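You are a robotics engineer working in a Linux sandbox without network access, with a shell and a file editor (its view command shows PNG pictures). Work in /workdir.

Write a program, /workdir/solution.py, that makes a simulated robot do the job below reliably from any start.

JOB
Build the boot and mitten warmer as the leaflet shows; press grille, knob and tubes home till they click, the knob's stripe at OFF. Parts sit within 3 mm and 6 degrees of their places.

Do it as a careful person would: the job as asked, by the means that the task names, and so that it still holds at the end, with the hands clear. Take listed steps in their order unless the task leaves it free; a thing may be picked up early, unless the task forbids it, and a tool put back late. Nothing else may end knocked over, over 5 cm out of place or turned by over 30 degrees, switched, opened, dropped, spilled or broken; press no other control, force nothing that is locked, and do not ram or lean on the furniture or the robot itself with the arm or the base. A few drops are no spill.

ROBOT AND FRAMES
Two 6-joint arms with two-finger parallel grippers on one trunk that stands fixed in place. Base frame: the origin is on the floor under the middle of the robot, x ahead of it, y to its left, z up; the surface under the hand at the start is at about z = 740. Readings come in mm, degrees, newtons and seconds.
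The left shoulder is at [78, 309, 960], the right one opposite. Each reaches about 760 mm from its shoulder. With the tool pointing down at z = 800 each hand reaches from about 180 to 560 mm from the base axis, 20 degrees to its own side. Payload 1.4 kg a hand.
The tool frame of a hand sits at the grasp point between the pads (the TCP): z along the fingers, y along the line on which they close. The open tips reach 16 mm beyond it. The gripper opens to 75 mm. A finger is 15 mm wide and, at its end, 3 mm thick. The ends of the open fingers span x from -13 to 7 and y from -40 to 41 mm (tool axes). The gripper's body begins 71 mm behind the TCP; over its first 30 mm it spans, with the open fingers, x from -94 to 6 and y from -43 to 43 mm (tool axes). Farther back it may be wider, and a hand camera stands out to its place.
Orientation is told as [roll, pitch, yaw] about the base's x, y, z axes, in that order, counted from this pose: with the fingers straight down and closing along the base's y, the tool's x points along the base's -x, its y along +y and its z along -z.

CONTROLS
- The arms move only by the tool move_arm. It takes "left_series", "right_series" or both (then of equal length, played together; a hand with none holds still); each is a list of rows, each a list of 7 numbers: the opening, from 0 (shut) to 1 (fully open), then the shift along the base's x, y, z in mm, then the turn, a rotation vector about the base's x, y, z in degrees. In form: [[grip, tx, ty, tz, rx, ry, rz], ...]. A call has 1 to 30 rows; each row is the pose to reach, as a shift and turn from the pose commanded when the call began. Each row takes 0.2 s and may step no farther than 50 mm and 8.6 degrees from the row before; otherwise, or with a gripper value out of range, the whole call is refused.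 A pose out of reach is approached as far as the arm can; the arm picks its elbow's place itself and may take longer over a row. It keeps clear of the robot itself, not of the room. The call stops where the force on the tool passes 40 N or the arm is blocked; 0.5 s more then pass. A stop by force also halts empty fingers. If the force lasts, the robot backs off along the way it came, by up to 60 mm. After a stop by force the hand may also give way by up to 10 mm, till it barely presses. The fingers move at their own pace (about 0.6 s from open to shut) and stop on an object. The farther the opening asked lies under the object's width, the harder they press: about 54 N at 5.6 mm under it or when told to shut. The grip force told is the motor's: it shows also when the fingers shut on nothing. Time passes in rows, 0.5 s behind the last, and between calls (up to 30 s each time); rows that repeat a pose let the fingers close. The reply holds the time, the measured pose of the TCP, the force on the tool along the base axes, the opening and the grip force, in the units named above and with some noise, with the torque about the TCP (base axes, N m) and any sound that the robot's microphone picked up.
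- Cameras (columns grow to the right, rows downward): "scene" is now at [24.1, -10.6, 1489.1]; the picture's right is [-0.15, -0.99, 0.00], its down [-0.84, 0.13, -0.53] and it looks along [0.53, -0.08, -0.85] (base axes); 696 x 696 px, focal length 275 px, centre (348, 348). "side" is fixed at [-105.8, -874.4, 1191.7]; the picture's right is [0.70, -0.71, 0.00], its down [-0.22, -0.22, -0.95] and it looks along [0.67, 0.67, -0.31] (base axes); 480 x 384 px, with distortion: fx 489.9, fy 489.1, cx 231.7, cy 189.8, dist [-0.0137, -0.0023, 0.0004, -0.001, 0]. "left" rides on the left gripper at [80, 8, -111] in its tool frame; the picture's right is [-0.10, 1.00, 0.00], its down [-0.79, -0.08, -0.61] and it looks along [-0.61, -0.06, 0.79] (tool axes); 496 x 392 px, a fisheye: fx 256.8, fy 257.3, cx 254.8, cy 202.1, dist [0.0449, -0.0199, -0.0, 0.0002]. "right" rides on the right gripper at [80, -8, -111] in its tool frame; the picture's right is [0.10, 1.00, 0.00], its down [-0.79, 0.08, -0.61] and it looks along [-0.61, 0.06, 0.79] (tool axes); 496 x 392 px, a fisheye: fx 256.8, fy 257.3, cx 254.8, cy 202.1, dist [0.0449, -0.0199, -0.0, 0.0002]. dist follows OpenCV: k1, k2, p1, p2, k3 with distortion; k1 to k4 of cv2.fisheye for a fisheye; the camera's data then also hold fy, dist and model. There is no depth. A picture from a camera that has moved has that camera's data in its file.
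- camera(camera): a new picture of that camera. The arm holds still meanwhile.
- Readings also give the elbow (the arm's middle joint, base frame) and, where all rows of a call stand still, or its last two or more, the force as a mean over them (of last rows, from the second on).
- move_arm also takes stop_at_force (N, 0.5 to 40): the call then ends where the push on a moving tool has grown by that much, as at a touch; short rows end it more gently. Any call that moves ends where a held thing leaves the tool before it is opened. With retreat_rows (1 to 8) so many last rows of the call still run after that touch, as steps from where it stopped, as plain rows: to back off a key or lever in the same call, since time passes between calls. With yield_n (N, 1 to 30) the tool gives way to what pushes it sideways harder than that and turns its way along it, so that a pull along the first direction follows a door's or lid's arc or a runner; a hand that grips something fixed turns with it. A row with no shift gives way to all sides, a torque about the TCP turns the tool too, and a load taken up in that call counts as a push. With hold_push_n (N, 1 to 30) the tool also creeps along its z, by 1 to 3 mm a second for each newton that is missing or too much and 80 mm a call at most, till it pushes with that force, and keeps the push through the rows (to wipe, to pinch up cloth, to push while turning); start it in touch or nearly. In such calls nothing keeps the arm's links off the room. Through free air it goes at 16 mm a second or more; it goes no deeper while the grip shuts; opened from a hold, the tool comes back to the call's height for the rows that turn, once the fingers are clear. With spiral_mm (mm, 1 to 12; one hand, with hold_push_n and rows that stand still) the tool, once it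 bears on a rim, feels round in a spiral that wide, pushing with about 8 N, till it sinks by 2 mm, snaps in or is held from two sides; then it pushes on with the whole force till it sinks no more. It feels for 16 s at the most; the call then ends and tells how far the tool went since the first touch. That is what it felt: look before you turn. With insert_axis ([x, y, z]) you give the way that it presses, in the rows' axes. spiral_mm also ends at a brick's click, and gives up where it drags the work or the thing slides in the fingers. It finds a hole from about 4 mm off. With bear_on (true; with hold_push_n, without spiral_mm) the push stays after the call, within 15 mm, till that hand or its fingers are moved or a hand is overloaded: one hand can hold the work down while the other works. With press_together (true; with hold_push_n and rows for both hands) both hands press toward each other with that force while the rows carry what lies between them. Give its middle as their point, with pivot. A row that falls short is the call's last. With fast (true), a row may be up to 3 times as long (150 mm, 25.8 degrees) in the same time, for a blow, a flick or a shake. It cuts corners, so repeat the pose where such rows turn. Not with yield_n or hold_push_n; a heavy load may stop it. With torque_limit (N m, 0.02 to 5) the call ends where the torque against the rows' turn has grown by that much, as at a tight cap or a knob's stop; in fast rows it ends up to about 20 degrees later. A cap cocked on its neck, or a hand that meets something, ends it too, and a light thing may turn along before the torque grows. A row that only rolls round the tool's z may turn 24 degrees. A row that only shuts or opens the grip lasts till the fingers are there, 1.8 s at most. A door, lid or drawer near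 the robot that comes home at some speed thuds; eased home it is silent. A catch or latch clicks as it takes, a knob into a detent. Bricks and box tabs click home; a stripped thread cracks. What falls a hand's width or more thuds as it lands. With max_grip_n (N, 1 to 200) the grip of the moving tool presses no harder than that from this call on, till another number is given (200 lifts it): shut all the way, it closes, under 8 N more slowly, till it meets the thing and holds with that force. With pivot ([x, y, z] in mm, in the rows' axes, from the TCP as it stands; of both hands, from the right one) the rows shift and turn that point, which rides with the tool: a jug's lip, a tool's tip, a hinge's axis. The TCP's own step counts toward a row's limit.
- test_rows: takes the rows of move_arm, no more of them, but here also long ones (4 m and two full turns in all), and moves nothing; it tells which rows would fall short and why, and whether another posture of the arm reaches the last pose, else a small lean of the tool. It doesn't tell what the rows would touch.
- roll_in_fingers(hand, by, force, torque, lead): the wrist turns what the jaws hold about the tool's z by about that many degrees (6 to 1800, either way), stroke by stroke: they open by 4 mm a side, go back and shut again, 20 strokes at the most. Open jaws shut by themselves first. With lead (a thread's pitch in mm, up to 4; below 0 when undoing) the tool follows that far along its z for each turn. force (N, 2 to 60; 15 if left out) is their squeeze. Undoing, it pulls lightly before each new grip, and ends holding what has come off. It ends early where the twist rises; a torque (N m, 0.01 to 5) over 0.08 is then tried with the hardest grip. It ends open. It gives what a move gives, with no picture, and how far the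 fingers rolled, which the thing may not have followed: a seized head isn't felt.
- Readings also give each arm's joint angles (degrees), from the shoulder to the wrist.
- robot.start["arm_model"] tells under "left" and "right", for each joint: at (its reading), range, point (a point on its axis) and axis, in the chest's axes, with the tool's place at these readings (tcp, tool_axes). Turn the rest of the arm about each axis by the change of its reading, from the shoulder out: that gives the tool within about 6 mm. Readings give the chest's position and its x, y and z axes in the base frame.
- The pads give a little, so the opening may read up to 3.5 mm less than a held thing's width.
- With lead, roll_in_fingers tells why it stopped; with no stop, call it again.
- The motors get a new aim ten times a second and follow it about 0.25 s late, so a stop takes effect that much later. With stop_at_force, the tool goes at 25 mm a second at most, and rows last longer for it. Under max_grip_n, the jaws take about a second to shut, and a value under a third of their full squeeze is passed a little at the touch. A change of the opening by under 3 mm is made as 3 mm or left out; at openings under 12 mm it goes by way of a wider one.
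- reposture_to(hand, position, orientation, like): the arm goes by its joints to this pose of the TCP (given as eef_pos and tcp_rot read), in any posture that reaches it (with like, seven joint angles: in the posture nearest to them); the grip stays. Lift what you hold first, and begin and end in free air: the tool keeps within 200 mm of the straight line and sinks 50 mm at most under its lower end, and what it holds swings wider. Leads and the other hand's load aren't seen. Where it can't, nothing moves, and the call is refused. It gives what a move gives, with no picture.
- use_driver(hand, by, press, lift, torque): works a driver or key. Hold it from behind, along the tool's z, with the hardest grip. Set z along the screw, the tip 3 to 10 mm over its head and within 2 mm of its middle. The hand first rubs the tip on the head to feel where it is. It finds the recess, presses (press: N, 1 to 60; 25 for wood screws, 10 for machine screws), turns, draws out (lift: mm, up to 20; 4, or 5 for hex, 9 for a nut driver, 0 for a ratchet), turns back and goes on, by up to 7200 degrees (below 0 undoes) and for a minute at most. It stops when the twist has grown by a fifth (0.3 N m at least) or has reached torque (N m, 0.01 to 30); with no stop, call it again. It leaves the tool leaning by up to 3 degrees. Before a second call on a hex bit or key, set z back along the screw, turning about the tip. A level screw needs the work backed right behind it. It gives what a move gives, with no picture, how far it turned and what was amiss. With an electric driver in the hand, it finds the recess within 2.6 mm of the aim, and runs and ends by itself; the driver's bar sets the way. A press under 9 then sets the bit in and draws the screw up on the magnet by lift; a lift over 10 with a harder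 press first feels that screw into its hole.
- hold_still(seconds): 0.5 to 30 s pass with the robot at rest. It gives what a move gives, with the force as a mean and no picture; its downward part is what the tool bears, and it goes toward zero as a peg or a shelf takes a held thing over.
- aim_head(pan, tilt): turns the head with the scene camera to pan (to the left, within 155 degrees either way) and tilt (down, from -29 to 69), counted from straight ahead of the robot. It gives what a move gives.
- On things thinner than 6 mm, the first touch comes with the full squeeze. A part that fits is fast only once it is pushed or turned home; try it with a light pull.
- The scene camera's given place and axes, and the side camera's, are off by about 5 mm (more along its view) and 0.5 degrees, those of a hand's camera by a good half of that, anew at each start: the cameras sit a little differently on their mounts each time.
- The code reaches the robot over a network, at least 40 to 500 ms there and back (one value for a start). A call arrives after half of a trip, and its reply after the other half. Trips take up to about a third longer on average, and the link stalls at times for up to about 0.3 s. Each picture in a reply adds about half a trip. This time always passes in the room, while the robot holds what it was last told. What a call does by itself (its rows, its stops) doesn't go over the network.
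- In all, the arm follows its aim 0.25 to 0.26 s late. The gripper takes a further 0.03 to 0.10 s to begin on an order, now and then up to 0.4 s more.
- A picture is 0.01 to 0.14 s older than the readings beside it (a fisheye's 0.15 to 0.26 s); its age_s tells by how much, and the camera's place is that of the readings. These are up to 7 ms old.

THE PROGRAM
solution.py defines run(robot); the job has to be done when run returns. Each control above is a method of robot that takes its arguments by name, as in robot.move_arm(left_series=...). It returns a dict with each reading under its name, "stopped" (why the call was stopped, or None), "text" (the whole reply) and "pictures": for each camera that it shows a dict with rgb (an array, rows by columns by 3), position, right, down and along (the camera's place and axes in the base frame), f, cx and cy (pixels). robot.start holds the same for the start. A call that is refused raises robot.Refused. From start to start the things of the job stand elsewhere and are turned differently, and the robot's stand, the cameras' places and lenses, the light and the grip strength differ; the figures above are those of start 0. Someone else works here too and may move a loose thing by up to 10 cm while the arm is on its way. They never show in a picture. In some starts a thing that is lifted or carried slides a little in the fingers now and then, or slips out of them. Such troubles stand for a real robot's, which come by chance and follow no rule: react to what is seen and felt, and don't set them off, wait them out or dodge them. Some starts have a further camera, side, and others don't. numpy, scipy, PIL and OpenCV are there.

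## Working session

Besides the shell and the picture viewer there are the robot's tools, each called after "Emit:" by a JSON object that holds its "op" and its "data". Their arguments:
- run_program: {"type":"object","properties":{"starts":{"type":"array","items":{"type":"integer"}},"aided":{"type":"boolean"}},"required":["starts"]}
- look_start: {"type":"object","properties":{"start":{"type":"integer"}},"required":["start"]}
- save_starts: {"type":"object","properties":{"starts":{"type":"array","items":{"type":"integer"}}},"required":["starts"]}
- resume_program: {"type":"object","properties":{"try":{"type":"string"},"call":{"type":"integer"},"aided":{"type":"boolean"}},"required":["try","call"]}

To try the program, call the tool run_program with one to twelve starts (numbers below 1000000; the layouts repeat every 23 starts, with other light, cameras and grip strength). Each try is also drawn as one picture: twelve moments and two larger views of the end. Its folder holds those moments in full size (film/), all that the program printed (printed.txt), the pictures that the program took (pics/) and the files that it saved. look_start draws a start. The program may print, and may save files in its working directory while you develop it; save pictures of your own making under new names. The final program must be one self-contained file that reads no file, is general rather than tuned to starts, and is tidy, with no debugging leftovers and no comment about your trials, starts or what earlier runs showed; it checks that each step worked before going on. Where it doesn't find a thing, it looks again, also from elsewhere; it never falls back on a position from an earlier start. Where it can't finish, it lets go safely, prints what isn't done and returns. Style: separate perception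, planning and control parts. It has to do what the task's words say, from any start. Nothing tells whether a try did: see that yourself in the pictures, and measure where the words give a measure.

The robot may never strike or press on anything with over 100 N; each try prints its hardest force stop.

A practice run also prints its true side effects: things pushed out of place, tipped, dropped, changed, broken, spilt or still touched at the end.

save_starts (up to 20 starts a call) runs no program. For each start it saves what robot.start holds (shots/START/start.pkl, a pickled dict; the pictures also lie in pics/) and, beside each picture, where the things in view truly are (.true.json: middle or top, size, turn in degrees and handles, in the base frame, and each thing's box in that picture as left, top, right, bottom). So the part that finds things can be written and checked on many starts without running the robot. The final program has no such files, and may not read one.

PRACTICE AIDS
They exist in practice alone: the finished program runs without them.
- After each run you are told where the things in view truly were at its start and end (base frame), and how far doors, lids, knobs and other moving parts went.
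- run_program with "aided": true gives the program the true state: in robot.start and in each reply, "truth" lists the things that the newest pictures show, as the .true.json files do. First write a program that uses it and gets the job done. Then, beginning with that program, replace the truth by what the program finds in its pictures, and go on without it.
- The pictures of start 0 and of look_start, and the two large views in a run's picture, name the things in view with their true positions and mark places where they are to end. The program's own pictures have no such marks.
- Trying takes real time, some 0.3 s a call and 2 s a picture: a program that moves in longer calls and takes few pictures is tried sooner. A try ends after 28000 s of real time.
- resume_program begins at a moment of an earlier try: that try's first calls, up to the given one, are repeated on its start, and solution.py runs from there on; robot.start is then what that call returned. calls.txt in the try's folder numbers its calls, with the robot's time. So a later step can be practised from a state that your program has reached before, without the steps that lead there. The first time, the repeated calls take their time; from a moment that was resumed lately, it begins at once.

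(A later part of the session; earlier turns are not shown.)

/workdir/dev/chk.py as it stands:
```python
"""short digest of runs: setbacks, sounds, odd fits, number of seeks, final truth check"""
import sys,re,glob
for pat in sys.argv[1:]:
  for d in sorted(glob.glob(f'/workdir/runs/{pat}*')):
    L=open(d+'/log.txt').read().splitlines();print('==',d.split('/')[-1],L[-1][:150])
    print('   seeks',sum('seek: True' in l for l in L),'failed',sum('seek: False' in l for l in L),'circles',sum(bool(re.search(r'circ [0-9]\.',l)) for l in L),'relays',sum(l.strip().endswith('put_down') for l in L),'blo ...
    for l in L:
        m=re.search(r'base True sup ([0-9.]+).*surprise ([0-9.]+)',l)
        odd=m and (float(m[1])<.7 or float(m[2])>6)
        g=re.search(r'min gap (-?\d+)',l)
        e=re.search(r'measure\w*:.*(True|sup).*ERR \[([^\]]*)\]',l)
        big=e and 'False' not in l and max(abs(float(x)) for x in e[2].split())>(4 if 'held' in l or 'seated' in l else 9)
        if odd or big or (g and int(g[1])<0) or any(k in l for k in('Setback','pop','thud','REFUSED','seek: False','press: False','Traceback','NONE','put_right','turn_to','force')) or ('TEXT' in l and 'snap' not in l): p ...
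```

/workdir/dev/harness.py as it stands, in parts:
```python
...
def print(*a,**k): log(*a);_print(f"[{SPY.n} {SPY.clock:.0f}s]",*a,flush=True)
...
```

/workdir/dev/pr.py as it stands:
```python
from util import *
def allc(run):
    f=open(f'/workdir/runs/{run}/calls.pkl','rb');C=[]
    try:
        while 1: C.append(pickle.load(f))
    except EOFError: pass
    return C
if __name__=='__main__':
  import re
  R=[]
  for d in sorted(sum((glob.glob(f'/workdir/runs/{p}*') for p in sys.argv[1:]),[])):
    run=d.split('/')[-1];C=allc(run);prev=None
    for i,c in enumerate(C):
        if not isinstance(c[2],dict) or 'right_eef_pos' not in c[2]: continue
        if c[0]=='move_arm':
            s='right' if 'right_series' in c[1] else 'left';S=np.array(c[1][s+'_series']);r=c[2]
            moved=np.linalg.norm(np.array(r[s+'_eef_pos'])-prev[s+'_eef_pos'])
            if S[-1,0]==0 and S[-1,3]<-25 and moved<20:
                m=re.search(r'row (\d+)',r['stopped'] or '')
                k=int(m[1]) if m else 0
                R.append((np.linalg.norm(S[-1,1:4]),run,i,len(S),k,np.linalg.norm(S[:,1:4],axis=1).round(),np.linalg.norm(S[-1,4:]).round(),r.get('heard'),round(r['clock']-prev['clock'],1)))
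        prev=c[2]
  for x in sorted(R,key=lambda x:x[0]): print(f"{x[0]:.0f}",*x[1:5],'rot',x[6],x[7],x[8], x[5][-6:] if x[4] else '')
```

Emit:
{"op": "run_program", "data": {"starts": [17,7,37,9,12,29,47,27,36,85,43,67], "aided": true}}

```text
start 17: the program ran to its end; ended at 792 s after 445 calls; force stops 0; side effects: none; picture: runs/034_start17/film.png
truly, at the start (base frame, mm): blower base middle [557.0, 111.0, 773.0], turned -101.0 degrees; fan impeller middle [394.0, 283.0, 753.0], turned -105.0 degrees; charcoal cartridge middle [382.0, 70.0, 760.0], turned -137.0 degrees; charcoal cartridge middle [415.0, 187.0, 760.0], turned 165.0 degrees; boot nozzle middle [417.0, -262.0, 774.0], turned -165.0 degrees; mitten nozzle middle [369.0, -28.0, 779.0], turned -158.0 degrees; mitten nozzle middle [393.0, -188.0, 779.0], turned -98.0 degrees; boot nozzle middle [627.0, -255.0, 774.0], turned -27.0 degrees; long air tube middle [656.0, 506.0, 756.0], turned -51.0 degrees; short air tube middle [490.0, 393.0, 763.0], turned -116.0 degrees; short air tube middle [639.0, 336.0, 756.0], turned 69.0 degrees; long air tube middle [416.0, 429.0, 756.0], turned 110.0 degrees; fan grille middle [380.0, 492.0, 750.0], turned 127.0 degrees; timer knob middle [471.0, -352.0, 749.0], turned -69.0 degrees; tube board middle [550.0, 420.0, 753.0], turned -90.0 degrees; nozzle rack middle [550.0, -220.0, 749.0], turned -90.0 degrees
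truly, at the end (base frame, mm): blower base middle [557.0, 111.0, 773.0], turned -101.0 degrees; fan impeller middle [541.0, 210.0, 788.0], turned 83.0 degrees; charcoal cartridge middle [517.0, 81.0, 795.0], turned -117.0 degrees; charcoal cartridge middle [527.0, 137.0, 795.0], turned 11.0 degrees; boot nozzle middle [574.0, -5.0, 927.0], turned -157.0 degrees; mitten nozzle middle [601.0, 140.0, 886.0], turned -102.0 degrees; mitten nozzle middle [588.0, 68.0, 886.0], turned -28.0 degrees; boot nozzle middle [615.0, 214.0, 927.0], turned 120.0 degrees; long air tube middle [574.0, -5.0, 843.0], turned 66.0 degrees; short air tube middle [601.0, 140.0, 820.0], turned 19.0 degrees; short air tube middle [588.0, 67.0, 820.0], turned 117.0 degrees; long air tube middle [615.0, 213.0, 843.0], turned -109.0 degrees; fan grille middle [541.0, 210.0, 799.0], turned -71.0 degrees; timer knob middle [504.0, 14.0, 805.0], turned -102.0 degrees; tube board middle [550.0, 420.0, 753.0], turned -90.0 degrees
[445 792s] UNDONE [] real 1145s cpu 52s pics 96

start 7: the program ran to its end; ended at 920 s after 429 calls; force stops 0; side effects: none; picture: runs/034_start7/film.png
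truly, at the start (base frame, mm): blower base middle [363.0, 36.0, 773.0], turned -94.0 degrees; fan impeller middle [629.0, 388.0, 753.0], turned -40.0 degrees; charcoal cartridge middle [540.0, -9.0, 760.0], turned -88.0 degrees; charcoal cartridge middle [659.0, -116.0, 760.0], turned -150.0 degrees; boot nozzle middle [601.0, -21.0, 774.0], turned 102.0 degrees; mitten nozzle middle [502.0, 61.0, 779.0], turned 139.0 degrees; mitten nozzle middle [584.0, -426.0, 779.0], turned 8.0 degrees; boot nozzle middle [370.0, -173.0, 774.0], turned -141.0 degrees; long air tube middle [518.0, 591.0, 762.0], turned 10.0 degrees; short air tube middle [427.0, 394.0, 756.0], turned -176.0 degrees; short air tube middle [421.0, 303.0, 756.0], turned 163.0 degrees; long air tube middle [428.0, 535.0, 756.0], turned 166.0 degrees; fan grille middle [341.0, 368.0, 750.0], turned 40.0 degrees; timer knob middle [401.0, -293.0, 749.0], turned -119.0 degrees; nozzle rack middle [500.0, -220.0, 749.0], turned -90.0 degrees; tube board middle [504.0, 400.0, 753.0], turned -88.0 degrees
truly, at the end (base frame, mm): blower base middle [363.0, 36.0, 773.0], turned -94.0 degrees; fan impeller middle [335.0, 133.0, 788.0], turned -20.0 degrees; charcoal cartridge middle [330.0, 59.0, 795.0], turned -166.0 degrees; charcoal cartridge middle [326.0, 2.0, 795.0], turned -64.0 degrees; boot nozzle middle [408.0, 144.0, 927.0], turned 159.0 degrees; mitten nozzle middle [403.0, 70.0, 886.0], turned -172.0 degrees; mitten nozzle middle [398.0, -3.0, 886.0], turned 11.0 degrees; boot nozzle middle [394.0, -78.0, 927.0], turned -116.0 degrees; long air tube middle [393.0, -77.0, 843.0], turned 123.0 degrees; short air tube middle [403.0, 70.0, 820.0], turned 103.0 degrees; short air tube middle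 [398.0, -4.0, 820.0], turned -131.0 degrees; long air tube middle [408.0, 144.0, 843.0], turned -42.0 degrees; fan grille middle [335.0, 133.0, 799.0], turned 171.0 degrees; timer knob middle [322.0, -66.0, 805.0], turned -94.0 degrees; tube board middle [504.0, 400.0, 753.0], turned -88.0 degrees
[429 920s] UNDONE [] real 1244s cpu 63s pics 89

start 37: the program ran to its end; ended at 949 s after 481 calls; force stops 0; side effects: none; picture: runs/034_start37/film.png
truly, at the start (base frame, mm): blower base middle [571.0, 48.0, 773.0], turned -90.0 degrees; fan impeller middle [438.0, 192.0, 753.0], turned -47.0 degrees; charcoal cartridge middle [411.0, -88.0, 760.0], turned 42.0 degrees; charcoal cartridge middle [502.0, -209.0, 760.0], turned 144.0 degrees; boot nozzle middle [630.0, -445.0, 774.0], turned 133.0 degrees; mitten nozzle middle [502.0, -412.0, 779.0], turned 150.0 degrees; mitten nozzle middle [704.0, -67.0, 779.0], turned -90.0 degrees; boot nozzle middle [470.0, -273.0, 774.0], turned -96.0 degrees; long air tube middle [691.0, 482.0, 765.0], turned -38.0 degrees; short air tube middle [473.0, 403.0, 756.0], turned -169.0 degrees; short air tube middle [503.0, 347.0, 756.0], turned 126.0 degrees; long air tube middle [496.0, 471.0, 756.0], turned 16.0 degrees; fan grille middle [393.0, 461.0, 750.0], turned 14.0 degrees; timer knob middle [676.0, -149.0, 749.0], turned -50.0 degrees; nozzle rack middle [600.0, -270.0, 749.0], turned -90.0 degrees; tube board middle [661.0, 343.0, 753.0], turned -108.0 degrees
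truly, at the end (base frame, mm): blower base middle [571.0, 48.0, 773.0], turned -90.0 degrees; fan impeller middle [537.0, 143.0, 788.0], turned 104.0 degrees; charcoal cartridge middle [537.0, 68.0, 795.0], turned 19.0 degrees; charcoal cartridge middle [536.0, 12.0, 795.0], turned -66.0 degrees; boot nozzle middle [609.0, 159.0, 927.0], turned -74.0 degrees; mitten nozzle middle [610.0, 85.0, 886.0], turned -180.0 degrees; mitten nozzle middle [608.0, 11.0, 886.0], turned -112.0 degrees; boot nozzle middle [608.0, -63.0, 927.0], turned -66.0 degrees; long air tube middle [609.0, -63.0, 843.0], turned 64.0 degrees; short air tube middle [609.0, 11.0, 820.0], turned 113.0 degrees; short air tube middle [609.0, 85.0, 820.0], turned 60.0 degrees; long air tube middle [609.0, 159.0, 843.0], turned 13.0 degrees; fan grille middle [537.0, 143.0, 799.0], turned 171.0 degrees; timer knob middle [537.0, -57.0, 805.0], turned -90.0 degrees
[94 194s] Setback: the knob is not as expected.
[481 949s] UNDONE [] real 1293s cpu 51s pics 100

start 9: the program ran to its end; ended at 902 s after 479 calls; force stops 0; side effects: none; picture: runs/034_start9/film.png
truly, at the start (base frame, mm): blower base middle [547.0, -76.0, 773.0], turned -93.0 degrees; fan impeller middle [408.0, -107.0, 753.0], turned -18.0 degrees; charcoal cartridge middle [722.0, -227.0, 760.0], turned -108.0 degrees; charcoal cartridge middle [450.0, -487.0, 760.0], turned -6.0 degrees; boot nozzle middle [474.0, -382.0, 774.0], turned -150.0 degrees; mitten nozzle middle [453.0, -292.0, 779.0], turned 48.0 degrees; mitten nozzle middle [386.0, -396.0, 779.0], turned -75.0 degrees; boot nozzle middle [794.0, -370.0, 774.0], turned 26.0 degrees; long air tube middle [495.0, 311.0, 756.0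], turned 23.0 degrees; short air tube middle [538.0, 194.0, 763.0], turned -74.0 degrees; short air tube middle [513.0, 132.0, 756.0], turned 54.0 degrees; long air tube middle [617.0, 302.0, 768.0], turned 63.0 degrees; fan grille middle [411.0, 195.0, 750.0], turned -44.0 degrees; timer knob middle [460.0, -540.0, 749.0], turned 45.0 degrees; nozzle rack middle [600.0, -370.0, 749.0], turned -90.0 degrees; tube board middle [600.0, 245.0, 753.0], turned -94.0 degrees
truly, at the end (base frame, mm): blower base middle [577.0, -70.0, 773.0], turned -93.0 degrees; fan impeller middle [547.0, 26.0, 788.0], turned 45.0 degrees; charcoal cartridge middle [544.0, -48.0, 795.0], turned -51.0 degrees; charcoal cartridge middle [542.0, -105.0, 795.0], turned -106.0 degrees; boot nozzle middle [610.0, -182.0, 927.0], turned -159.0 degrees; mitten nozzle middle [616.0, -35.0, 886.0], turned 62.0 degrees; mitten nozzle middle [612.0, -109.0, 886.0], turned -107.0 degrees; boot nozzle middle [619.0, 39.0, 926.0], turned 115.0 degrees; long air tube middle [619.0, 39.0, 843.0], turned -119.0 degrees; short air tube middle [613.0, -108.0, 820.0], turned 54.0 degrees; short air tube middle [616.0, -34.0, 820.0], turned 78.0 degrees; long air tube middle [610.0, -182.0, 843.0], turned -173.0 degrees; fan grille middle [547.0, 27.0, 799.0], turned -16.0 degrees; timer knob middle [538.0, -173.0, 805.0], turned -92.0 degrees
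[479 902s] UNDONE [] real 1290s cpu 52s pics 102

start 12: the program ran to its end; ended at 994 s after 463 calls; force stops 0; side effects: none; picture: runs/034_start12/film.png
truly, at the start (base frame, mm): blower base middle [574.0, -66.0, 773.0], turned -47.0 degrees; fan impeller middle [453.0, 174.0, 753.0], turned -171.0 degrees; charcoal cartridge middle [365.0, 35.0, 760.0], turned -74.0 degrees; charcoal cartridge middle [353.0, -459.0, 760.0], turned -45.0 degrees; boot nozzle middle [357.0, -347.0, 774.0], turned 122.0 degrees; mitten nozzle middle [596.0, -570.0, 779.0], turned 8.0 degrees; mitten nozzle middle [430.0, -309.0, 779.0], turned -44.0 degrees; boot nozzle middle [437.0, -398.0, 774.0], turned 63.0 degrees; long air tube middle [658.0, 535.0, 756.0], turned 66.0 degrees; short air tube middle [693.0, 219.0, 756.0], turned 157.0 degrees; short air tube middle [520.0, 218.0, 756.0], turned 2.0 degrees; long air tube middle [685.0, 306.0, 762.0], turned -111.0 degrees; fan grille middle [426.0, 262.0, 750.0], turned 108.0 degrees; timer knob middle [361.0, -554.0, 749.0], turned -68.0 degrees; nozzle rack middle [550.0, -370.0, 749.0], turned -90.0 degrees; tube board middle [592.0, 270.0, 753.0], turned -101.0 degrees
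truly, at the end (base frame, mm): blower base middle [574.0, -66.0, 773.0], turned -47.0 degrees; fan impeller middle [484.0, -19.0, 788.0], turned 22.0 degrees; charcoal cartridge middle [573.0, -116.0, 795.0], turned -143.0 degrees; charcoal cartridge middle [535.0, -74.0, 795.0], turned -142.0 degrees; boot nozzle middle [526.0, 41.0, 927.0], turned -102.0 degrees; mitten nozzle middle [626.0, -68.0, 886.0], turned 95.0 degrees; mitten nozzle middle [577.0, -14.0, 886.0], turned 81.0 degrees; boot nozzle middle [677.0, -122.0, 926.0], turned 85.0 degrees; long air tube middle [677.0, -122.0, 843.0], turned -113.0 degrees; short air tube middle [627.0, -68.0, 820.0], turned 177.0 degrees; short air tube middle [577.0, -13.0, 820.0], turned 38.0 degrees; long air tube middle [527.0, 41.0, 843.0], turned -1.0 degrees; fan grille middle [484.0, -19.0, 799.0], turned -75.0 degrees; timer knob middle [620.0, -167.0, 805.0], turned -46.0 degrees
[463 994s] UNDONE [] real 1341s cpu 66s pics 97

start 29: the program ran to its end; ended at 1054 s after 454 calls; force stops 0; side effects: none; picture: runs/034_start29/film.png
truly, at the start (base frame, mm): blower base middle [419.0, -81.0, 773.0], turned -90.0 degrees; fan impeller middle [279.0, -217.0, 753.0], turned 117.0 degrees; charcoal cartridge middle [472.0, -594.0, 760.0], turned -54.0 degrees; charcoal cartridge middle [579.0, -432.0, 760.0], turned 67.0 degrees; boot nozzle middle [630.0, -291.0, 774.0], turned 106.0 degrees; mitten nozzle middle [336.0, -299.0, 779.0], turned 20.0 degrees; mitten nozzle middle [410.0, -613.0, 779.0], turned -111.0 degrees; boot nozzle middle [393.0, -456.0, 774.0], turned -144.0 degrees; long air tube middle [469.0, 398.0, 763.0], turned -111.0 degrees; short air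 tube middle [479.0, 274.0, 756.0], turned 144.0 degrees; short air tube middle [516.0, 209.0, 756.0], turned 16.0 degrees; long air tube middle [559.0, 355.0, 768.0], turned 113.0 degrees; fan grille middle [410.0, 267.0, 750.0], turned 89.0 degrees; timer knob middle [417.0, -332.0, 749.0], turned -103.0 degrees; nozzle rack middle [500.0, -420.0, 749.0], turned -90.0 degrees; tube board middle [586.0, 288.0, 753.0], turned -69.0 degrees
truly, at the end (base frame, mm): blower base middle [419.0, -81.0, 773.0], turned -90.0 degrees; fan impeller middle [385.0, 14.0, 788.0], turned 155.0 degrees; charcoal cartridge middle [385.0, -117.0, 795.0], turned -1.0 degrees; charcoal cartridge middle [385.0, -60.0, 795.0], turned -23.0 degrees; boot nozzle middle [457.0, 31.0, 927.0], turned -179.0 degrees; mitten nozzle middle [457.0, -117.0, 886.0], turned 141.0 degrees; mitten nozzle middle [457.0, -44.0, 886.0], turned -81.0 degrees; boot nozzle middle [457.0, -191.0, 927.0], turned -55.0 degrees; long air tube middle [457.0, 30.0, 843.0], turned 107.0 degrees; short air tube middle [457.0, -44.0, 820.0], turned 113.0 degrees; short air tube middle [457.0, -118.0, 820.0], turned 46.0 degrees; long air tube middle [457.0, -192.0, 843.0], turned -139.0 degrees; fan grille middle [385.0, 14.0, 799.0], turned -174.0 degrees; timer knob middle [385.0, -186.0, 805.0], turned -87.0 degrees; nozzle rack middle [500.0, -420.0, 749.0], turned -90.0 degrees
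[454 1054s] UNDONE [] real 1353s cpu 65s pics 94

start 47: the program ran to its end; ended at 868 s after 435 calls; force stops 0; side effects: none; picture: runs/034_start47/film.png
truly, at the start (base frame, mm): blower base middle [430.0, 30.0, 773.0], turned -93.0 degrees; fan impeller middle [344.0, 259.0, 753.0], turned -88.0 degrees; charcoal cartridge middle [283.0, 68.0, 760.0], turned 166.0 degrees; charcoal cartridge middle [373.0, -385.0, 760.0], turned 162.0 degrees; boot nozzle middle [262.0, -109.0, 774.0], turned 38.0 degrees; mitten nozzle middle [333.0, -251.0, 779.0], turned -37.0 degrees; mitten nozzle middle [627.0, -382.0, 779.0], turned 115.0 degrees; boot nozzle middle [259.0, -15.0, 774.0], turned 123.0 degrees; long air tube middle [398.0, 431.0, 756.0], turned -26.0 degrees; short air tube middle [539.0, 298.0, 756.0], turned 174.0 degrees; short air tube middle [563.0, 238.0, 756.0], turned 127.0 degrees; long air tube middle [591.0, 359.0, 756.0], turned 35.0 degrees; fan grille middle [328.0, 378.0, 750.0], turned 100.0 degrees; timer knob middle [276.0, -346.0, 749.0], turned -165.0 degrees; nozzle rack middle [450.0, -270.0, 749.0], turned -90.0 degrees; tube board middle [495.0, 368.0, 753.0], turned -97.0 degrees
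truly, at the end (base frame, mm): blower base middle [430.0, 30.0, 773.0], turned -93.0 degrees; fan impeller middle [400.0, 126.0, 788.0], turned 70.0 degrees; charcoal cartridge middle [397.0, 51.0, 795.0], turned -16.0 degrees; charcoal cartridge middle [394.0, -5.0, 795.0], turned 25.0 degrees; boot nozzle middle [463.0, -83.0, 927.0], turned 13.0 degrees; mitten nozzle middle [466.0, -10.0, 886.0], turned 103.0 degrees; mitten nozzle middle [469.0, 65.0, 886.0], turned 135.0 degrees; boot nozzle middle [473.0, 139.0, 927.0], turned -140.0 degrees; long air tube middle [463.0, -83.0, 843.0], turned -104.0 degrees; short air tube middle [469.0, 65.0, 820.0], turned 1.0 degrees; short air tube middle [466.0, -9.0, 820.0], turned 50.0 degrees; long air tube middle [473.0, 139.0, 843.0], turned -24.0 degrees; fan grille middle [400.0, 126.0, 799.0], turned -45.0 degrees; timer knob middle [391.0, -74.0, 805.0], turned -93.0 degrees; tube board middle [495.0, 368.0, 753.0], turned -97.0 degrees; nozzle rack middle [450.0, -270.0, 749.0], turned -90.0 degrees
[435 868s] UNDONE [] real 1204s cpu 70s pics 93

start 27: the program ran to its end; ended at 901 s after 454 calls; force stops 0; side effects: none; picture: runs/034_start27/film.png
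truly, at the start (base frame, mm): blower base middle [462.0, 6.0, 773.0], turned -180.0 degrees; fan impeller middle [487.0, 168.0, 753.0], turned 16.0 degrees; charcoal cartridge middle [390.0, -241.0, 760.0], turned 68.0 degrees; charcoal cartridge middle [376.0, -386.0, 760.0], turned 98.0 degrees; boot nozzle middle [506.0, -213.0, 780.0], turned 27.0 degrees; mitten nozzle middle [276.0, -208.0, 779.0], turned -160.0 degrees; mitten nozzle middle [531.0, -135.0, 779.0], turned 103.0 degrees; boot nozzle middle [334.0, -137.0, 774.0], turned 4.0 degrees; long air tube middle [480.0, 506.0, 756.0], turned -19.0 degrees; short air tube middle [569.0, 303.0, 762.0], turned 25.0 degrees; short air tube middle [420.0, 318.0, 756.0], turned 135.0 degrees; long air tube middle [506.0, 412.0, 768.0], turned 96.0 degrees; fan grille middle [329.0, 333.0, 750.0], turned 178.0 degrees; timer knob middle [378.0, -438.0, 749.0], turned 88.0 degrees; nozzle rack middle [503.0, -312.0, 749.0], turned -92.0 degrees; tube board middle [519.0, 352.0, 753.0], turned -108.0 degrees
truly, at the end (base frame, mm): blower base middle [462.0, 6.0, 773.0], turned -180.0 degrees; fan impeller middle [558.0, 41.0, 788.0], turned 89.0 degrees; charcoal cartridge middle [483.0, 41.0, 795.0], turned 136.0 degrees; charcoal cartridge middle [426.0, 40.0, 795.0], turned 8.0 degrees; boot nozzle middle [574.0, -31.0, 927.0], turned 26.0 degrees; mitten nozzle middle [426.0, -32.0, 886.0], turned 110.0 degrees; mitten nozzle middle [500.0, -32.0, 886.0], turned 125.0 degrees; boot nozzle middle [351.0, -31.0, 927.0], turned 139.0 degrees; long air tube middle [352.0, -32.0, 843.0], turned -14.0 degrees; short air tube middle [500.0, -32.0, 820.0], turned 18.0 degrees; short air tube middle [426.0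, -32.0, 820.0], turned 46.0 degrees; long air tube middle [574.0, -31.0, 843.0], turned 178.0 degrees; fan grille middle [557.0, 41.0, 799.0], turned 104.0 degrees; timer knob middle [357.0, 40.0, 805.0], turned -180.0 degrees; tube board middle [519.0, 352.0, 753.0], turned -108.0 degrees; nozzle rack middle [502.0, -312.0, 749.0], turned -92.0 degrees
[26 57s] Setback: the impeller is not as expected.
[454 901s] UNDONE [] real 1339s cpu 69s pics 96

start 36: the program ran to its end; ended at 827 s after 434 calls; force stops 0; side effects: none; picture: runs/034_start36/film.png
truly, at the start (base frame, mm): blower base middle [460.0, -50.0, 773.0], turned -90.0 degrees; fan impeller middle [397.0, 420.0, 753.0], turned 11.0 degrees; charcoal cartridge middle [347.0, -238.0, 760.0], turned 119.0 degrees; charcoal cartridge middle [321.0, -72.0, 760.0], turned 156.0 degrees; boot nozzle middle [580.0, -406.0, 774.0], turned 174.0 degrees; mitten nozzle middle [563.0, -482.0, 779.0], turned 136.0 degrees; mitten nozzle middle [357.0, -303.0, 779.0], turned 105.0 degrees; boot nozzle middle [520.0, -295.0, 774.0], turned 33.0 degrees; long air tube middle [582.0, 364.0, 756.0], turned -159.0 degrees; short air tube middle [592.0, 238.0, 756.0], turned 126.0 degrees; short air tube middle [576.0, 105.0, 756.0], turned -22.0 degrees; long air tube middle [512.0, 275.0, 768.0], turned 84.0 degrees; fan grille middle [411.0, 289.0, 750.0], turned 27.0 degrees; timer knob middle [336.0, -403.0, 749.0], turned -166.0 degrees; tube board middle [500.0, 270.0, 753.0], turned -90.0 degrees; nozzle rack middle [472.0, -409.0, 749.0], turned -88.0 degrees
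truly, at the end (base frame, mm): blower base middle [460.0, -50.0, 773.0], turned -90.0 degrees; fan impeller middle [426.0, 45.0, 788.0], turned -50.0 degrees; charcoal cartridge middle [426.0, -86.0, 795.0], turned -9.0 degrees; charcoal cartridge middle [426.0, -30.0, 795.0], turned -46.0 degrees; boot nozzle middle [498.0, 61.0, 927.0], turned -111.0 degrees; mitten nozzle middle [499.0, -12.0, 886.0], turned -173.0 degrees; mitten nozzle middle [499.0, -87.0, 886.0], turned 87.0 degrees; boot nozzle middle [498.0, -161.0, 927.0], turned 85.0 degrees; long air tube middle [498.0, 61.0, 843.0], turned -30.0 degrees; short air tube middle [498.0, -13.0, 820.0], turned 53.0 degrees; short air tube middle [498.0, -87.0, 820.0], turned 28.0 degrees; long air tube middle [498.0, -161.0, 843.0], turned -165.0 degrees; fan grille middle [426.0, 45.0, 799.0], turned -108.0 degrees; timer knob middle [426.0, -155.0, 805.0], turned -90.0 degrees; nozzle rack middle [472.0, -409.0, 749.0], turned -88.0 degrees
[434 827s] UNDONE [] real 1160s cpu 63s pics 93

start 85: the program ran to its end; ended at 1133 s after 460 calls; force stops 0; side effects: none; picture: runs/034_start85/film.png
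truly, at the start (base frame, mm): blower base middle [565.0, -71.0, 773.0], turned 1.0 degrees; fan impeller middle [377.0, 75.0, 753.0], turned 103.0 degrees; charcoal cartridge middle [366.0, -75.0, 760.0], turned -96.0 degrees; charcoal cartridge middle [358.0, -352.0, 760.0], turned 130.0 degrees; boot nozzle middle [435.0, -432.0, 774.0], turned -151.0 degrees; mitten nozzle middle [569.0, -188.0, 779.0], turned -61.0 degrees; mitten nozzle middle [501.0, -212.0, 779.0], turned 30.0 degrees; boot nozzle middle [430.0, -257.0, 774.0], turned -119.0 degrees; long air tube middle [771.0, 236.0, 756.0], turned -58.0 degrees; short air tube middle [548.0, 219.0, 763.0], turned 147.0 degrees; short air tube middle [698.0, 57.0, 756.0], turned 147.0 degrees; long air tube middle [544.0, 269.0, 762.0], turned -104.0 degrees; fan grille middle [443.0, 365.0, 750.0], turned 98.0 degrees; timer knob middle [721.0, -369.0, 749.0], turned 64.0 degrees; nozzle rack middle [550.0, -370.0, 749.0], turned -90.0 degrees; tube board middle [630.0, 254.0, 753.0], turned -111.0 degrees
truly, at the end (base frame, mm): blower base middle [565.0, -71.0, 773.0], turned 1.0 degrees; fan impeller middle [470.0, -106.0, 788.0], turned -70.0 degrees; charcoal cartridge middle [545.0, -104.0, 795.0], turned -155.0 degrees; charcoal cartridge middle [602.0, -104.0, 795.0], turned -178.0 degrees; boot nozzle middle [675.0, -31.0, 927.0], turned -53.0 degrees; mitten nozzle middle [527.0, -33.0, 886.0], turned -143.0 degrees; mitten nozzle middle [601.0, -33.0, 886.0], turned 31.0 degrees; boot nozzle middle [453.0, -34.0, 927.0], turned -59.0 degrees; long air tube middle [675.0, -31.0, 843.0], turned -3.0 degrees; short air tube middle [527.0, -33.0, 820.0], turned 92.0 degrees; short air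 tube middle [601.0, -32.0, 820.0], turned 48.0 degrees; long air tube middle [453.0, -34.0, 843.0], turned -14.0 degrees; fan grille middle [470.0, -106.0, 799.0], turned 77.0 degrees; timer knob middle [670.0, -103.0, 805.0], turned 3.0 degrees
[96 230s] Setback: the knob is not as expected.
[460 1132s] UNDONE [] real 1533s cpu 79s pics 100

start 43: the program ran to its end; ended at 860 s after 414 calls; force stops 0; side effects: none; picture: runs/034_start43/film.png
truly, at the start (base frame, mm): blower base middle [510.0, 100.0, 773.0], turned -90.0 degrees; fan impeller middle [638.0, 264.0, 753.0], turned -79.0 degrees; charcoal cartridge middle [362.0, 144.0, 760.0], turned -23.0 degrees; charcoal cartridge middle [631.0, 20.0, 760.0], turned -127.0 degrees; boot nozzle middle [736.0, -209.0, 774.0], turned -6.0 degrees; mitten nozzle middle [386.0, -355.0, 779.0], turned 118.0 degrees; mitten nozzle middle [418.0, -103.0, 779.0], turned 168.0 degrees; boot nozzle middle [675.0, -277.0, 774.0], turned 175.0 degrees; long air tube middle [445.0, 497.0, 763.0], turned -80.0 degrees; short air tube middle [491.0, 413.0, 763.0], turned -77.0 degrees; short air tube middle [680.0, 384.0, 756.0], turned 141.0 degrees; long air tube middle [629.0, 465.0, 756.0], turned -13.0 degrees; fan grille middle [384.0, 372.0, 750.0], turned 103.0 degrees; timer knob middle [396.0, -276.0, 749.0], turned 8.0 degrees; nozzle rack middle [550.0, -220.0, 749.0], turned -90.0 degrees; tube board middle [541.0, 465.0, 753.0], turned -74.0 degrees
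truly, at the end (base frame, mm): blower base middle [510.0, 100.0, 773.0], turned -90.0 degrees; fan impeller middle [476.0, 195.0, 788.0], turned -33.0 degrees; charcoal cartridge middle [476.0, 120.0, 795.0], turned 142.0 degrees; charcoal cartridge middle [476.0, 64.0, 795.0], turned -67.0 degrees; boot nozzle middle [548.0, 211.0, 927.0], turned 24.0 degrees; mitten nozzle middle [548.0, 137.0, 886.0], turned -164.0 degrees; mitten nozzle middle [548.0, 63.0, 886.0], turned 130.0 degrees; boot nozzle middle [548.0, -11.0, 927.0], turned -118.0 degrees; long air tube middle [548.0, 211.0, 843.0], turned -1.0 degrees; short air tube middle [548.0, 63.0, 820.0], turned 137.0 degrees; short air tube middle [548.0, 137.0, 820.0], turned -139.0 degrees; long air tube middle [548.0, -11.0, 843.0], turned -45.0 degrees; fan grille middle [476.0, 195.0, 799.0], turned 73.0 degrees; timer knob middle [476.0, -5.0, 805.0], turned -87.0 degrees; tube board middle [541.0, 465.0, 753.0], turned -74.0 degrees
[147 294s] Setback: something is in the fingers' way.
[414 860s] UNDONE [] real 1203s cpu 60s pics 88

start 67: the program ran to its end; ended at 841 s after 417 calls; force stops 0; side effects: none; picture: runs/034_start67/film.png
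truly, at the start (base frame, mm): blower base middle [468.0, 27.0, 773.0], turned -89.0 degrees; fan impeller middle [366.0, 244.0, 753.0], turned 126.0 degrees; charcoal cartridge middle [408.0, -286.0, 760.0], turned 120.0 degrees; charcoal cartridge middle [368.0, -209.0, 760.0], turned 153.0 degrees; boot nozzle middle [510.0, -431.0, 774.0], turned 22.0 degrees; mitten nozzle middle [458.0, -214.0, 779.0], turned 103.0 degrees; mitten nozzle middle [632.0, -355.0, 779.0], turned 157.0 degrees; boot nozzle middle [411.0, -456.0, 774.0], turned -68.0 degrees; long air tube middle [386.0, 456.0, 756.0], turned -180.0 degrees; short air tube middle [498.0, 267.0, 762.0], turned 48.0 degrees; short air tube middle [627.0, 210.0, 762.0], turned -132.0 degrees; long air tube middle [709.0, 362.0, 756.0], turned -17.0 degrees; fan grille middle [366.0, 358.0, 750.0], turned 93.0 degrees; timer knob middle [578.0, -476.0, 749.0], turned 158.0 degrees; nozzle rack middle [550.0, -270.0, 749.0], turned -90.0 degrees; tube board middle [569.0, 341.0, 753.0], turned -93.0 degrees
truly, at the end (base frame, mm): blower base middle [468.0, 27.0, 773.0], turned -89.0 degrees; fan impeller middle [433.0, 122.0, 788.0], turned -53.0 degrees; charcoal cartridge middle [433.0, 46.0, 795.0], turned 144.0 degrees; charcoal cartridge middle [434.0, -10.0, 795.0], turned -27.0 degrees; boot nozzle middle [504.0, 139.0, 927.0], turned 111.0 degrees; mitten nozzle middle [506.0, -10.0, 886.0], turned 163.0 degrees; mitten nozzle middle [505.0, 64.0, 886.0], turned -112.0 degrees; boot nozzle middle [508.0, -83.0, 927.0], turned 24.0 degrees; long air tube middle [504.0, 139.0, 843.0], turned 9.0 degrees; short air tube middle [506.0, -9.0, 820.0], turned 38.0 degrees; short air tube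 middle [505.0, 65.0, 820.0], turned 2.0 degrees; long air tube middle [507.0, -83.0, 843.0], turned 66.0 degrees; fan grille middle [432.0, 122.0, 799.0], turned 49.0 degrees; timer knob middle [435.0, -78.0, 805.0], turned -89.0 degrees
[417 841s] UNDONE [] real 1232s cpu 58s pics 90
```

```bash
cd /workdir/dev; python chk.py 034
```

```text
== 034_start12 [463   994] UNDONE [] real 1341s cpu 66s pics 97
   seeks 13 failed 0 circles 6 relays 3 blocked 0
   [100   211]  measure_held: sup 0.96 vis 0.69 moved 0.6mm 0.5d at [ 4.1 -0.5 14.4] ax -30.4 0.2 ERR [ 3.2 -3.3  4.1] tilt est 1 true 0 yaw err 1.2 
   [114   243] put_right 
   [124   265]  turn_to_off 
   [141   294]  measure_held: sup 1.00 vis 0.57 moved 0.3mm 0.4d at [-3.3  0.3 25.3] ax 10.5 -0.2 ERR [ 4.2 -4.6 -1.4] tilt est 2 true 0 
   [171   360]   measure_held: sup 0.89 vis 0.59 moved 0.7mm 1.4d at [ 8.2  0.2 25. ] ax -23.9 0.2 ERR [ 4.7 -0.7 -2.9] tilt est 1 true 3 
   [248   538]   measure_held: sup 0.91 vis 0.72 moved 1.1mm 1.8d at [23.8  0.3 15.2] ax -91.8 -0.7 ERR [-2.7 -5.8 -1.7] tilt est 89 true 87 
   [293   633]  measure_held: sup 0.91 vis 0.50 moved 0.6mm 0.3d at [-8.7  0.1 -1.3] ax -40.1 0.1 ERR [ 4.1 -5.1  0.3] tilt est 1 true 0 
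   [317   682]  measure_held: sup 0.98 vis 0.44 moved 3.1mm 0.2d at [-10.1   0.   -1. ] ax -42.3 0.1 ERR [ 7.2 -2.2  2.3] tilt est 1 true 1 
   [448   965]  measure_held: sup 0.82 vis 0.60 moved 0.8mm 0.1d at [-1.4 -0.2  8.4] ax -52.4 -0.1 ERR [ 4.7 -1.7  1.5] tilt est 0 true 1 
== 034_start17 [445   792] UNDONE [] real 1145s cpu 52s pics 96
   seeks 13 failed 0 circles 0 relays 3 blocked 0
   [ 94   164]  measure_held: sup 0.95 vis 0.68 moved 0.5mm 0.2d at [ 3.4 -0.3 14.7] ax -24.9 0.2 ERR [-5.2 -1.5  2.7] tilt est 1 true 1 yaw err -0.3 
   [106   185] put_right 
   [117   207]  turn_to_off 
   [173   295]  measure: short tube True sup 0.84 vis 0.98 moved 7.7mm 4.7d [498.6 403.2 753.4] lean 97 ERR [ 6.3 -0.1 -9.6] tilt est 83 true 100 
   [236   407]  measure_held: sup 0.75 vis 0.64 moved 1.4mm 0.4d at [-21.1  -0.3  24. ] ax -132.0 0.3 ERR [ 5.3 -2.2 -0.2] tilt est 90 true 91 
   [236   407]   route: left 124 min gap -4 
   [239   414]   measure_held: sup 0.84 vis 0.67 moved 1.7mm 0.9d at [-20.2  -0.1  24.9] ax -132.4 0.5 ERR [ 4.7  4.5 -0.1] tilt est 89 true 92 
== 034_start27 [454   901] UNDONE [] real 1339s cpu 69s pics 96
   seeks 13 failed 1 circles 5 relays 3 blocked 0
   [ 26    57] Setback: the impeller is not as expected.
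   [391   783]   seek: False 
== 034_start29 [454  1054] UNDONE [] real 1353s cpu 65s pics 94
   seeks 13 failed 1 circles 4 relays 3 blocked 0
   [393   918]   seek: False 
== 034_start36 [434   827] UNDONE [] real 1160s cpu 63s pics 93
   seeks 13 failed 0 circles 1 relays 3 blocked 0
== 034_start37 [481   949] UNDONE [] real 1293s cpu 51s pics 100
   seeks 13 failed 0 circles 8 relays 4 blocked 0
   [ 94   194] Setback: the knob is not as expected.
   [137   275]  measure_held: sup 0.88 vis 0.68 moved 1.3mm 1.0d at [ 5.6 -0.1 23.2] ax -24.0 -0.0 ERR [ 4.1 -3.9 -3.6] tilt est 1 true 1 
== 034_start43 [414   860] UNDONE [] real 1203s cpu 60s pics 88
   seeks 13 failed 0 circles 1 relays 1 blocked 0
   [147   294] Setback: something is in the fingers' way.
   [273   562]  measure_held: sup 0.95 vis 0.54 moved 0.7mm 1.1d at [-8.1  0.1  1. ] ax -56.2 0.0 ERR [ 2.2 -4.2  1.8] tilt est 1 true 0 
== 034_start47 [435   868] UNDONE [] real 1204s cpu 70s pics 93
   seeks 13 failed 0 circles 1 relays 3 blocked 0
   [226   462]   measure_held: sup 0.82 vis 0.73 moved 0.6mm 0.9d at [ 0.7 -0.1 15.1] ax 89.3 0.1 ERR [5.3 3.5 0.9] tilt est 89 true 91 
   [243   496]  measure_held: sup 0.84 vis 0.72 moved 1.3mm 1.3d at [-9.2 -0.3 18.5] ax 42.9 1.0 ERR [5.  1.  1.6] tilt est 89 true 90 
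   [292   593]  measure_held: sup 0.90 vis 0.48 moved 0.8mm 0.3d at [-5.4 -0.1 -2. ] ax -29.7 0.1 ERR [-3.  -4.7 -0.1] tilt est 0 true 1 
== 034_start67 [417   841] UNDONE [] real 1232s cpu 58s pics 90
   seeks 13 failed 0 circles 3 relays 2 blocked 0
   [ 21    47]  measure: long tube True sup 0.51 vis 0.35 moved 2.9mm 1.4d [392.9 403.7 755.8] lean 90 ERR [ -1.  -50.7  -0.2] tilt est 90 true 90 
== 034_start7 [429   920] UNDONE [] real 1244s cpu 63s pics 89
   seeks 13 failed 0 circles 9 relays 2 blocked 0
   [155   327]  measure_held: sup 0.97 vis 0.67 moved 3.5mm 0.7d at [ 8.3  0.1 19.3] ax -39.3 0.0 ERR [ 4.7  2.  -1. ] tilt est 0 true 1 
== 034_start85 [460  1132] UNDONE [] real 1533s cpu 79s pics 100
   seeks 13 failed 2 circles 8 relays 2 blocked 0
   [ 96   230] Setback: the knob is not as expected.
   [136   329]  measure_held: sup 1.00 vis 0.69 moved 1.4mm 0.6d at [ 9.   0.3 22.2] ax -34.5 -0.2 ERR [ 3.5 -4.1 -1.3] tilt est 1 true 0 
   [285   709]   mount: seek: False 
   [337   828]  measure_held: sup 0.83 vis 0.85 moved 1.5mm 0.2d at [1.4 0.2 9. ] ax 42.2 0.2 ERR [-4.4  0.4  2.6] tilt est 85 true 95 
   [346   857]   seek: False 
== 034_start9 [479   902] UNDONE [] real 1290s cpu 52s pics 102
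   seeks 13 failed 0 circles 3 relays 4 blocked 0
   [316   587]  measure_held: sup 0.98 vis 0.43 moved 1.5mm 0.6d at [0.2 0.  8.8] ax -53.5 0.3 ERR [ 4.2  1.1 -0.4] tilt est 89 true 90 
   [466   880]   TEXT move_arm None pop
```

View /workdir/runs/034_start17/film.png

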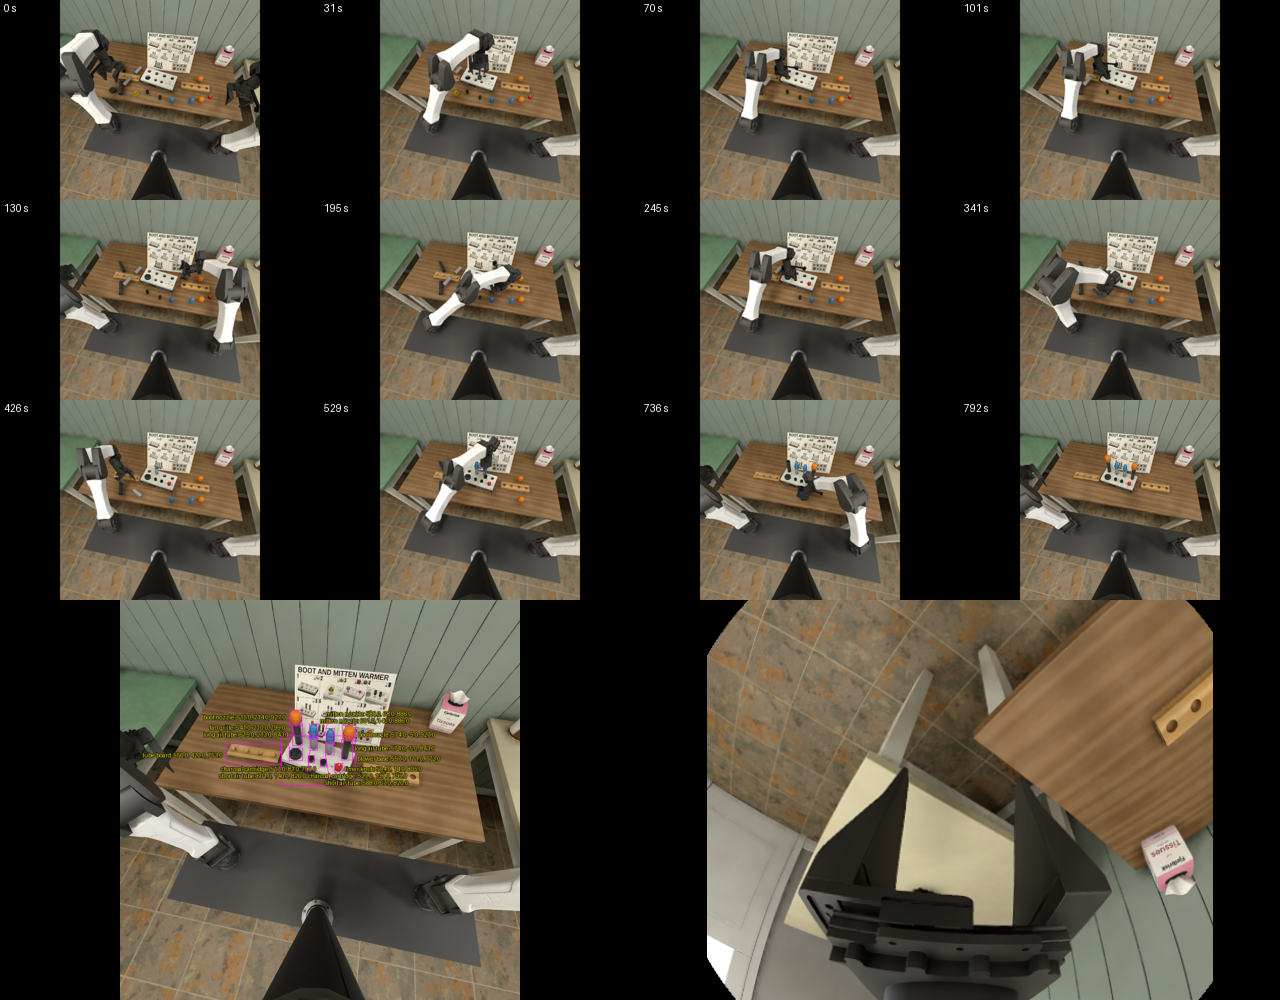

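```bash
cd /workdir; awk -v a=440 -v b=515 '{n=substr($0,2,3)+0; if(n>=a&&n<=b)print}' runs/034_start9/log.txt | cut -c1-220; cd dev; python - <<'E'
from pr import *
c=allc('034_start9')
for n in range(460,472):
    print(n,c[n][0],[k for k in c[n][1]],repr(c[n][2].get('heard')),[l for l in c[n][2]['text'].splitlines() if 'heard' in l or 'sound' in l])
E
```

```text
[442   828]   look: right base False  
[442   828]   measure_held: sup 0.79 vis 0.77 moved 0.9mm 0.1d at [ 9.   0.  21.5] ax -61.7 0.1 ERR [-0.6  3.4  0.7] tilt est 0 true 1 
[447   837]   let_go:  
[447   837] supply ======== boot nozzle (real 1199s, 95 pics)
[447   837]  next_move: boot nozzle left cost 3.2 sure True from [420.  20. 774.] lean 48 roll 0 to (-111.0, 38.0) lean 48 hold -0 open 57 
[447   837]  route: right 107 min gap 8 
[448   843]  route: left 114 min gap 46 
[451   850]  look: left base True sup 0.95 vis 0.50 moved 0.4mm 0.2d surprise 1.1 
[451   850]  measure: boot nozzle True sup 0.83 vis 1.00 moved 2.3mm 0.1d [421.   19.  775.9] lean 0 ERR [1.2 2.4 1.9] tilt est 0 true 0 
[451   850]  next_move: boot nozzle left cost 3.2 sure True from [421.  19. 776.] lean 47 roll 0 to (-111.0, 38.0) lean 48 hold -0 open 57 
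[455   859]  look: left base False  
[455   859]  measure: boot nozzle True sup 0.84 vis 1.00 moved 1.0mm 0.7d [421.2  18.4 775.1] lean 1 ERR [1.5 1.8 1.1] tilt est 1 true 0 
[457   864]  grip: width 43.7 at [0.1 0.  8.3] ax -47.6 0.0 
[460   867]  look: left base False  
[460   867]  measure_held: sup 0.71 vis 0.59 moved 1.9mm 1.2d at [-1.4  0.2  9.5] ax -46.4 -0.0 ERR [2.  0.2 0.1] tilt est 1 true 1 
[460   867]  fit 
[460   867]   route: left 101 min gap 15 
[464   874]   look: left base True sup 0.94 vis 0.36 moved 0.6mm 0.3d surprise 1.2 
[464   874]   measure_held: sup 0.72 vis 0.58 moved 0.9mm 0.3d at [0.  0.1 7.4] ax -47.4 -0.2 ERR [ 0.2  0.1 -0.1] tilt est 1 true 2 
[464   874]   measure_seated: long tube True sup 0.87 vis 0.52 moved 0.2mm 0.1d lean 0.1 ERR [ 1.9 -0.3 -0.5] tilt est 0 true 0 
[466   880]   TEXT move_arm None pop
[466   880]   steer: aim [0. 0.] F 0.0 h -4.5 circ 0 -> [ -0.7   0.6 -10.7] w 43.7 
[467   882]   TEXT move_arm None snap
[467   882]   steer: aim [-0.7  0.6] F 0.0 h -12.5 circ 0 -> [ -1.6   0.7 -16.2] w 43.7 
[467   882]   mount: seek: True 
[469   884]   let_go:  
[471   885]   look: left base True sup 0.95 vis 0.35 moved 1.1mm 0.4d surprise 1.7 
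[471   885]   measure_seated: boot nozzle True sup 0.69 vis 0.77 moved 1.2mm 0.2d lean 0.1 ERR [ 1.9 -0.4  1.3] tilt est 0 true 0 
[471   885] inspect 
[471   885]  route: left 115 min gap 8 
[475   895]  look: right base True sup 0.98 vis 0.60 moved 1.1mm 0.4d surprise 2.1 
[475   895]  measure_seated: impeller None sup 0.00 vis 0.00 moved 0.0mm 0.0d lean 0.0 ERR [ 1.   0.6 -0. ] tilt est 0 true 0 
[475   895]  measure_seated: grille True sup 1.00 vis 0.82 moved 0.4mm 0.1d lean 0.0 ERR [ 1.  -0.4  0.5] tilt est 0 true 0 
[475   895]  measure_seated: knob None sup 1.00 vis 0.26 moved 0.3mm 0.0d lean 0.0 ERR [-0.4 -0.1  0.5] tilt est 0 true 0 yaw err -0.8 
[478   898]  look: right base True sup 0.93 vis 0.38 moved 1.2mm 0.0d surprise 1.6 
[478   898]  measure_seated: knob True sup 0.97 vis 1.00 moved 0.1mm 0.1d lean 0.0 ERR [-0.4 -0.1  0.5] tilt est 0 true 0 yaw err -0.8 
[478   898]  measure_seated: cartridge True sup 1.00 vis 0.40 moved 0.1mm 0.1d lean 0.0 ERR [-0.8  0.8 -0. ] tilt est 0 true 0 
[478   898]  measure_seated: cartridge True sup 1.00 vis 0.40 moved 0.4mm 0.1d lean 0.0 ERR [ 0.1 -0.2 -0. ] tilt est 0 true 0 
[478   898]  measure_seated: short tube None sup 0.97 vis 0.19 moved 0.1mm 0.2d lean 0.2 ERR [-0.3 -0.7  0.1] tilt est 0 true 0 
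[478   898]  measure_seated: short tube None sup 0.91 vis 0.19 moved 0.2mm 0.2d lean 0.2 ERR [ 0.5 -1.   0. ] tilt est 0 true 0 
[478   898]  measure_seated: mitten nozzle True sup 0.98 vis 0.46 moved 0.6mm 0.2d lean 0.2 ERR [0.3 0.1 1. ] tilt est 0 true 0 
[478   898]  measure_seated: mitten nozzle True sup 0.93 vis 0.79 moved 0.7mm 0.2d lean 0.2 ERR [0.5 0.4 1.1] tilt est 0 true 0 
[478   898]  measure_seated: long tube True sup 0.98 vis 0.30 moved 0.4mm 0.0d lean 0.0 ERR [-0.6 -0.5 -0.5] tilt est 0 true 0 
[478   898]  measure_seated: long tube True sup 0.85 vis 0.31 moved 0.2mm 0.0d lean 0.0 ERR [ 1.6  0.  -0.5] tilt est 0 true 0 
[478   898]  measure_seated: boot nozzle None sup 0.84 vis 0.14 moved 0.9mm 0.2d lean 0.1 ERR [-0.8 -0.6  0.4] tilt est 0 true 0 
[478   898]  measure_seated: boot nozzle True sup 0.88 vis 0.76 moved 0.6mm 0.1d lean 0.1 ERR [ 1.9 -0.4  1.3] tilt est 0 true 0 
[478   898] clear_hands 
[479   902] UNDONE [] real 1290s cpu 52s pics 102
460 camera ['camera'] None []
461 move_arm ['left_series'] None []
462 move_arm ['left_series'] None []
463 hold_still ['seconds'] None []
464 camera ['camera'] None []
465 move_arm ['left_series'] None []
466 move_arm ['left_series'] 'pop' ['heard: pop']
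467 move_arm ['left_series'] 'snap' ['heard: snap']
468 move_arm ['left_series'] None []
469 move_arm ['left_series'] None []
470 hold_still ['seconds'] None []
471 camera ['camera'] None []
```

```bash
cd /workdir; grep -h "Setback" runs/0[23]*/log.txt | sed 's/.*Setback: //' | grep -v "out of reach" | sort | uniq -c | sort -rn | head -30; grep -l "slipped" runs/*/log.txt; grep -c thud runs/*/log.txt | grep -v ":0"; awk 'length>100' dev/core.py | wc -l; python -m pyflakes dev/core.py 2>&1 | head; python -m pycodestyle --version; python -m vulture --version
```

```text
     14 something is in the fingers' way.
      9 no knob is to be seen.
      8 the long tube has come loose.
      3 the grille is not as expected.
      2 the knob is not at OFF.
      2 the knob is not as expected.
      2 the impeller is not as expected.
      1 the short tube lies otherwise than planned.
      1 the long tube is not in its place.
      1 the knob is not in its place.
      1 the arm fell short of its way.
      1 stopped in row 8 (left hand): the held thing left the tool; the commanded pose is now the measured one.
      1 stopped in row 21 (left hand): the arm was blocked; the commanded pose is now the measured one.
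36
python3.13: No module named pyflakes
python3.13: No module named pycodestyle
python3.13: No module named vulture
```

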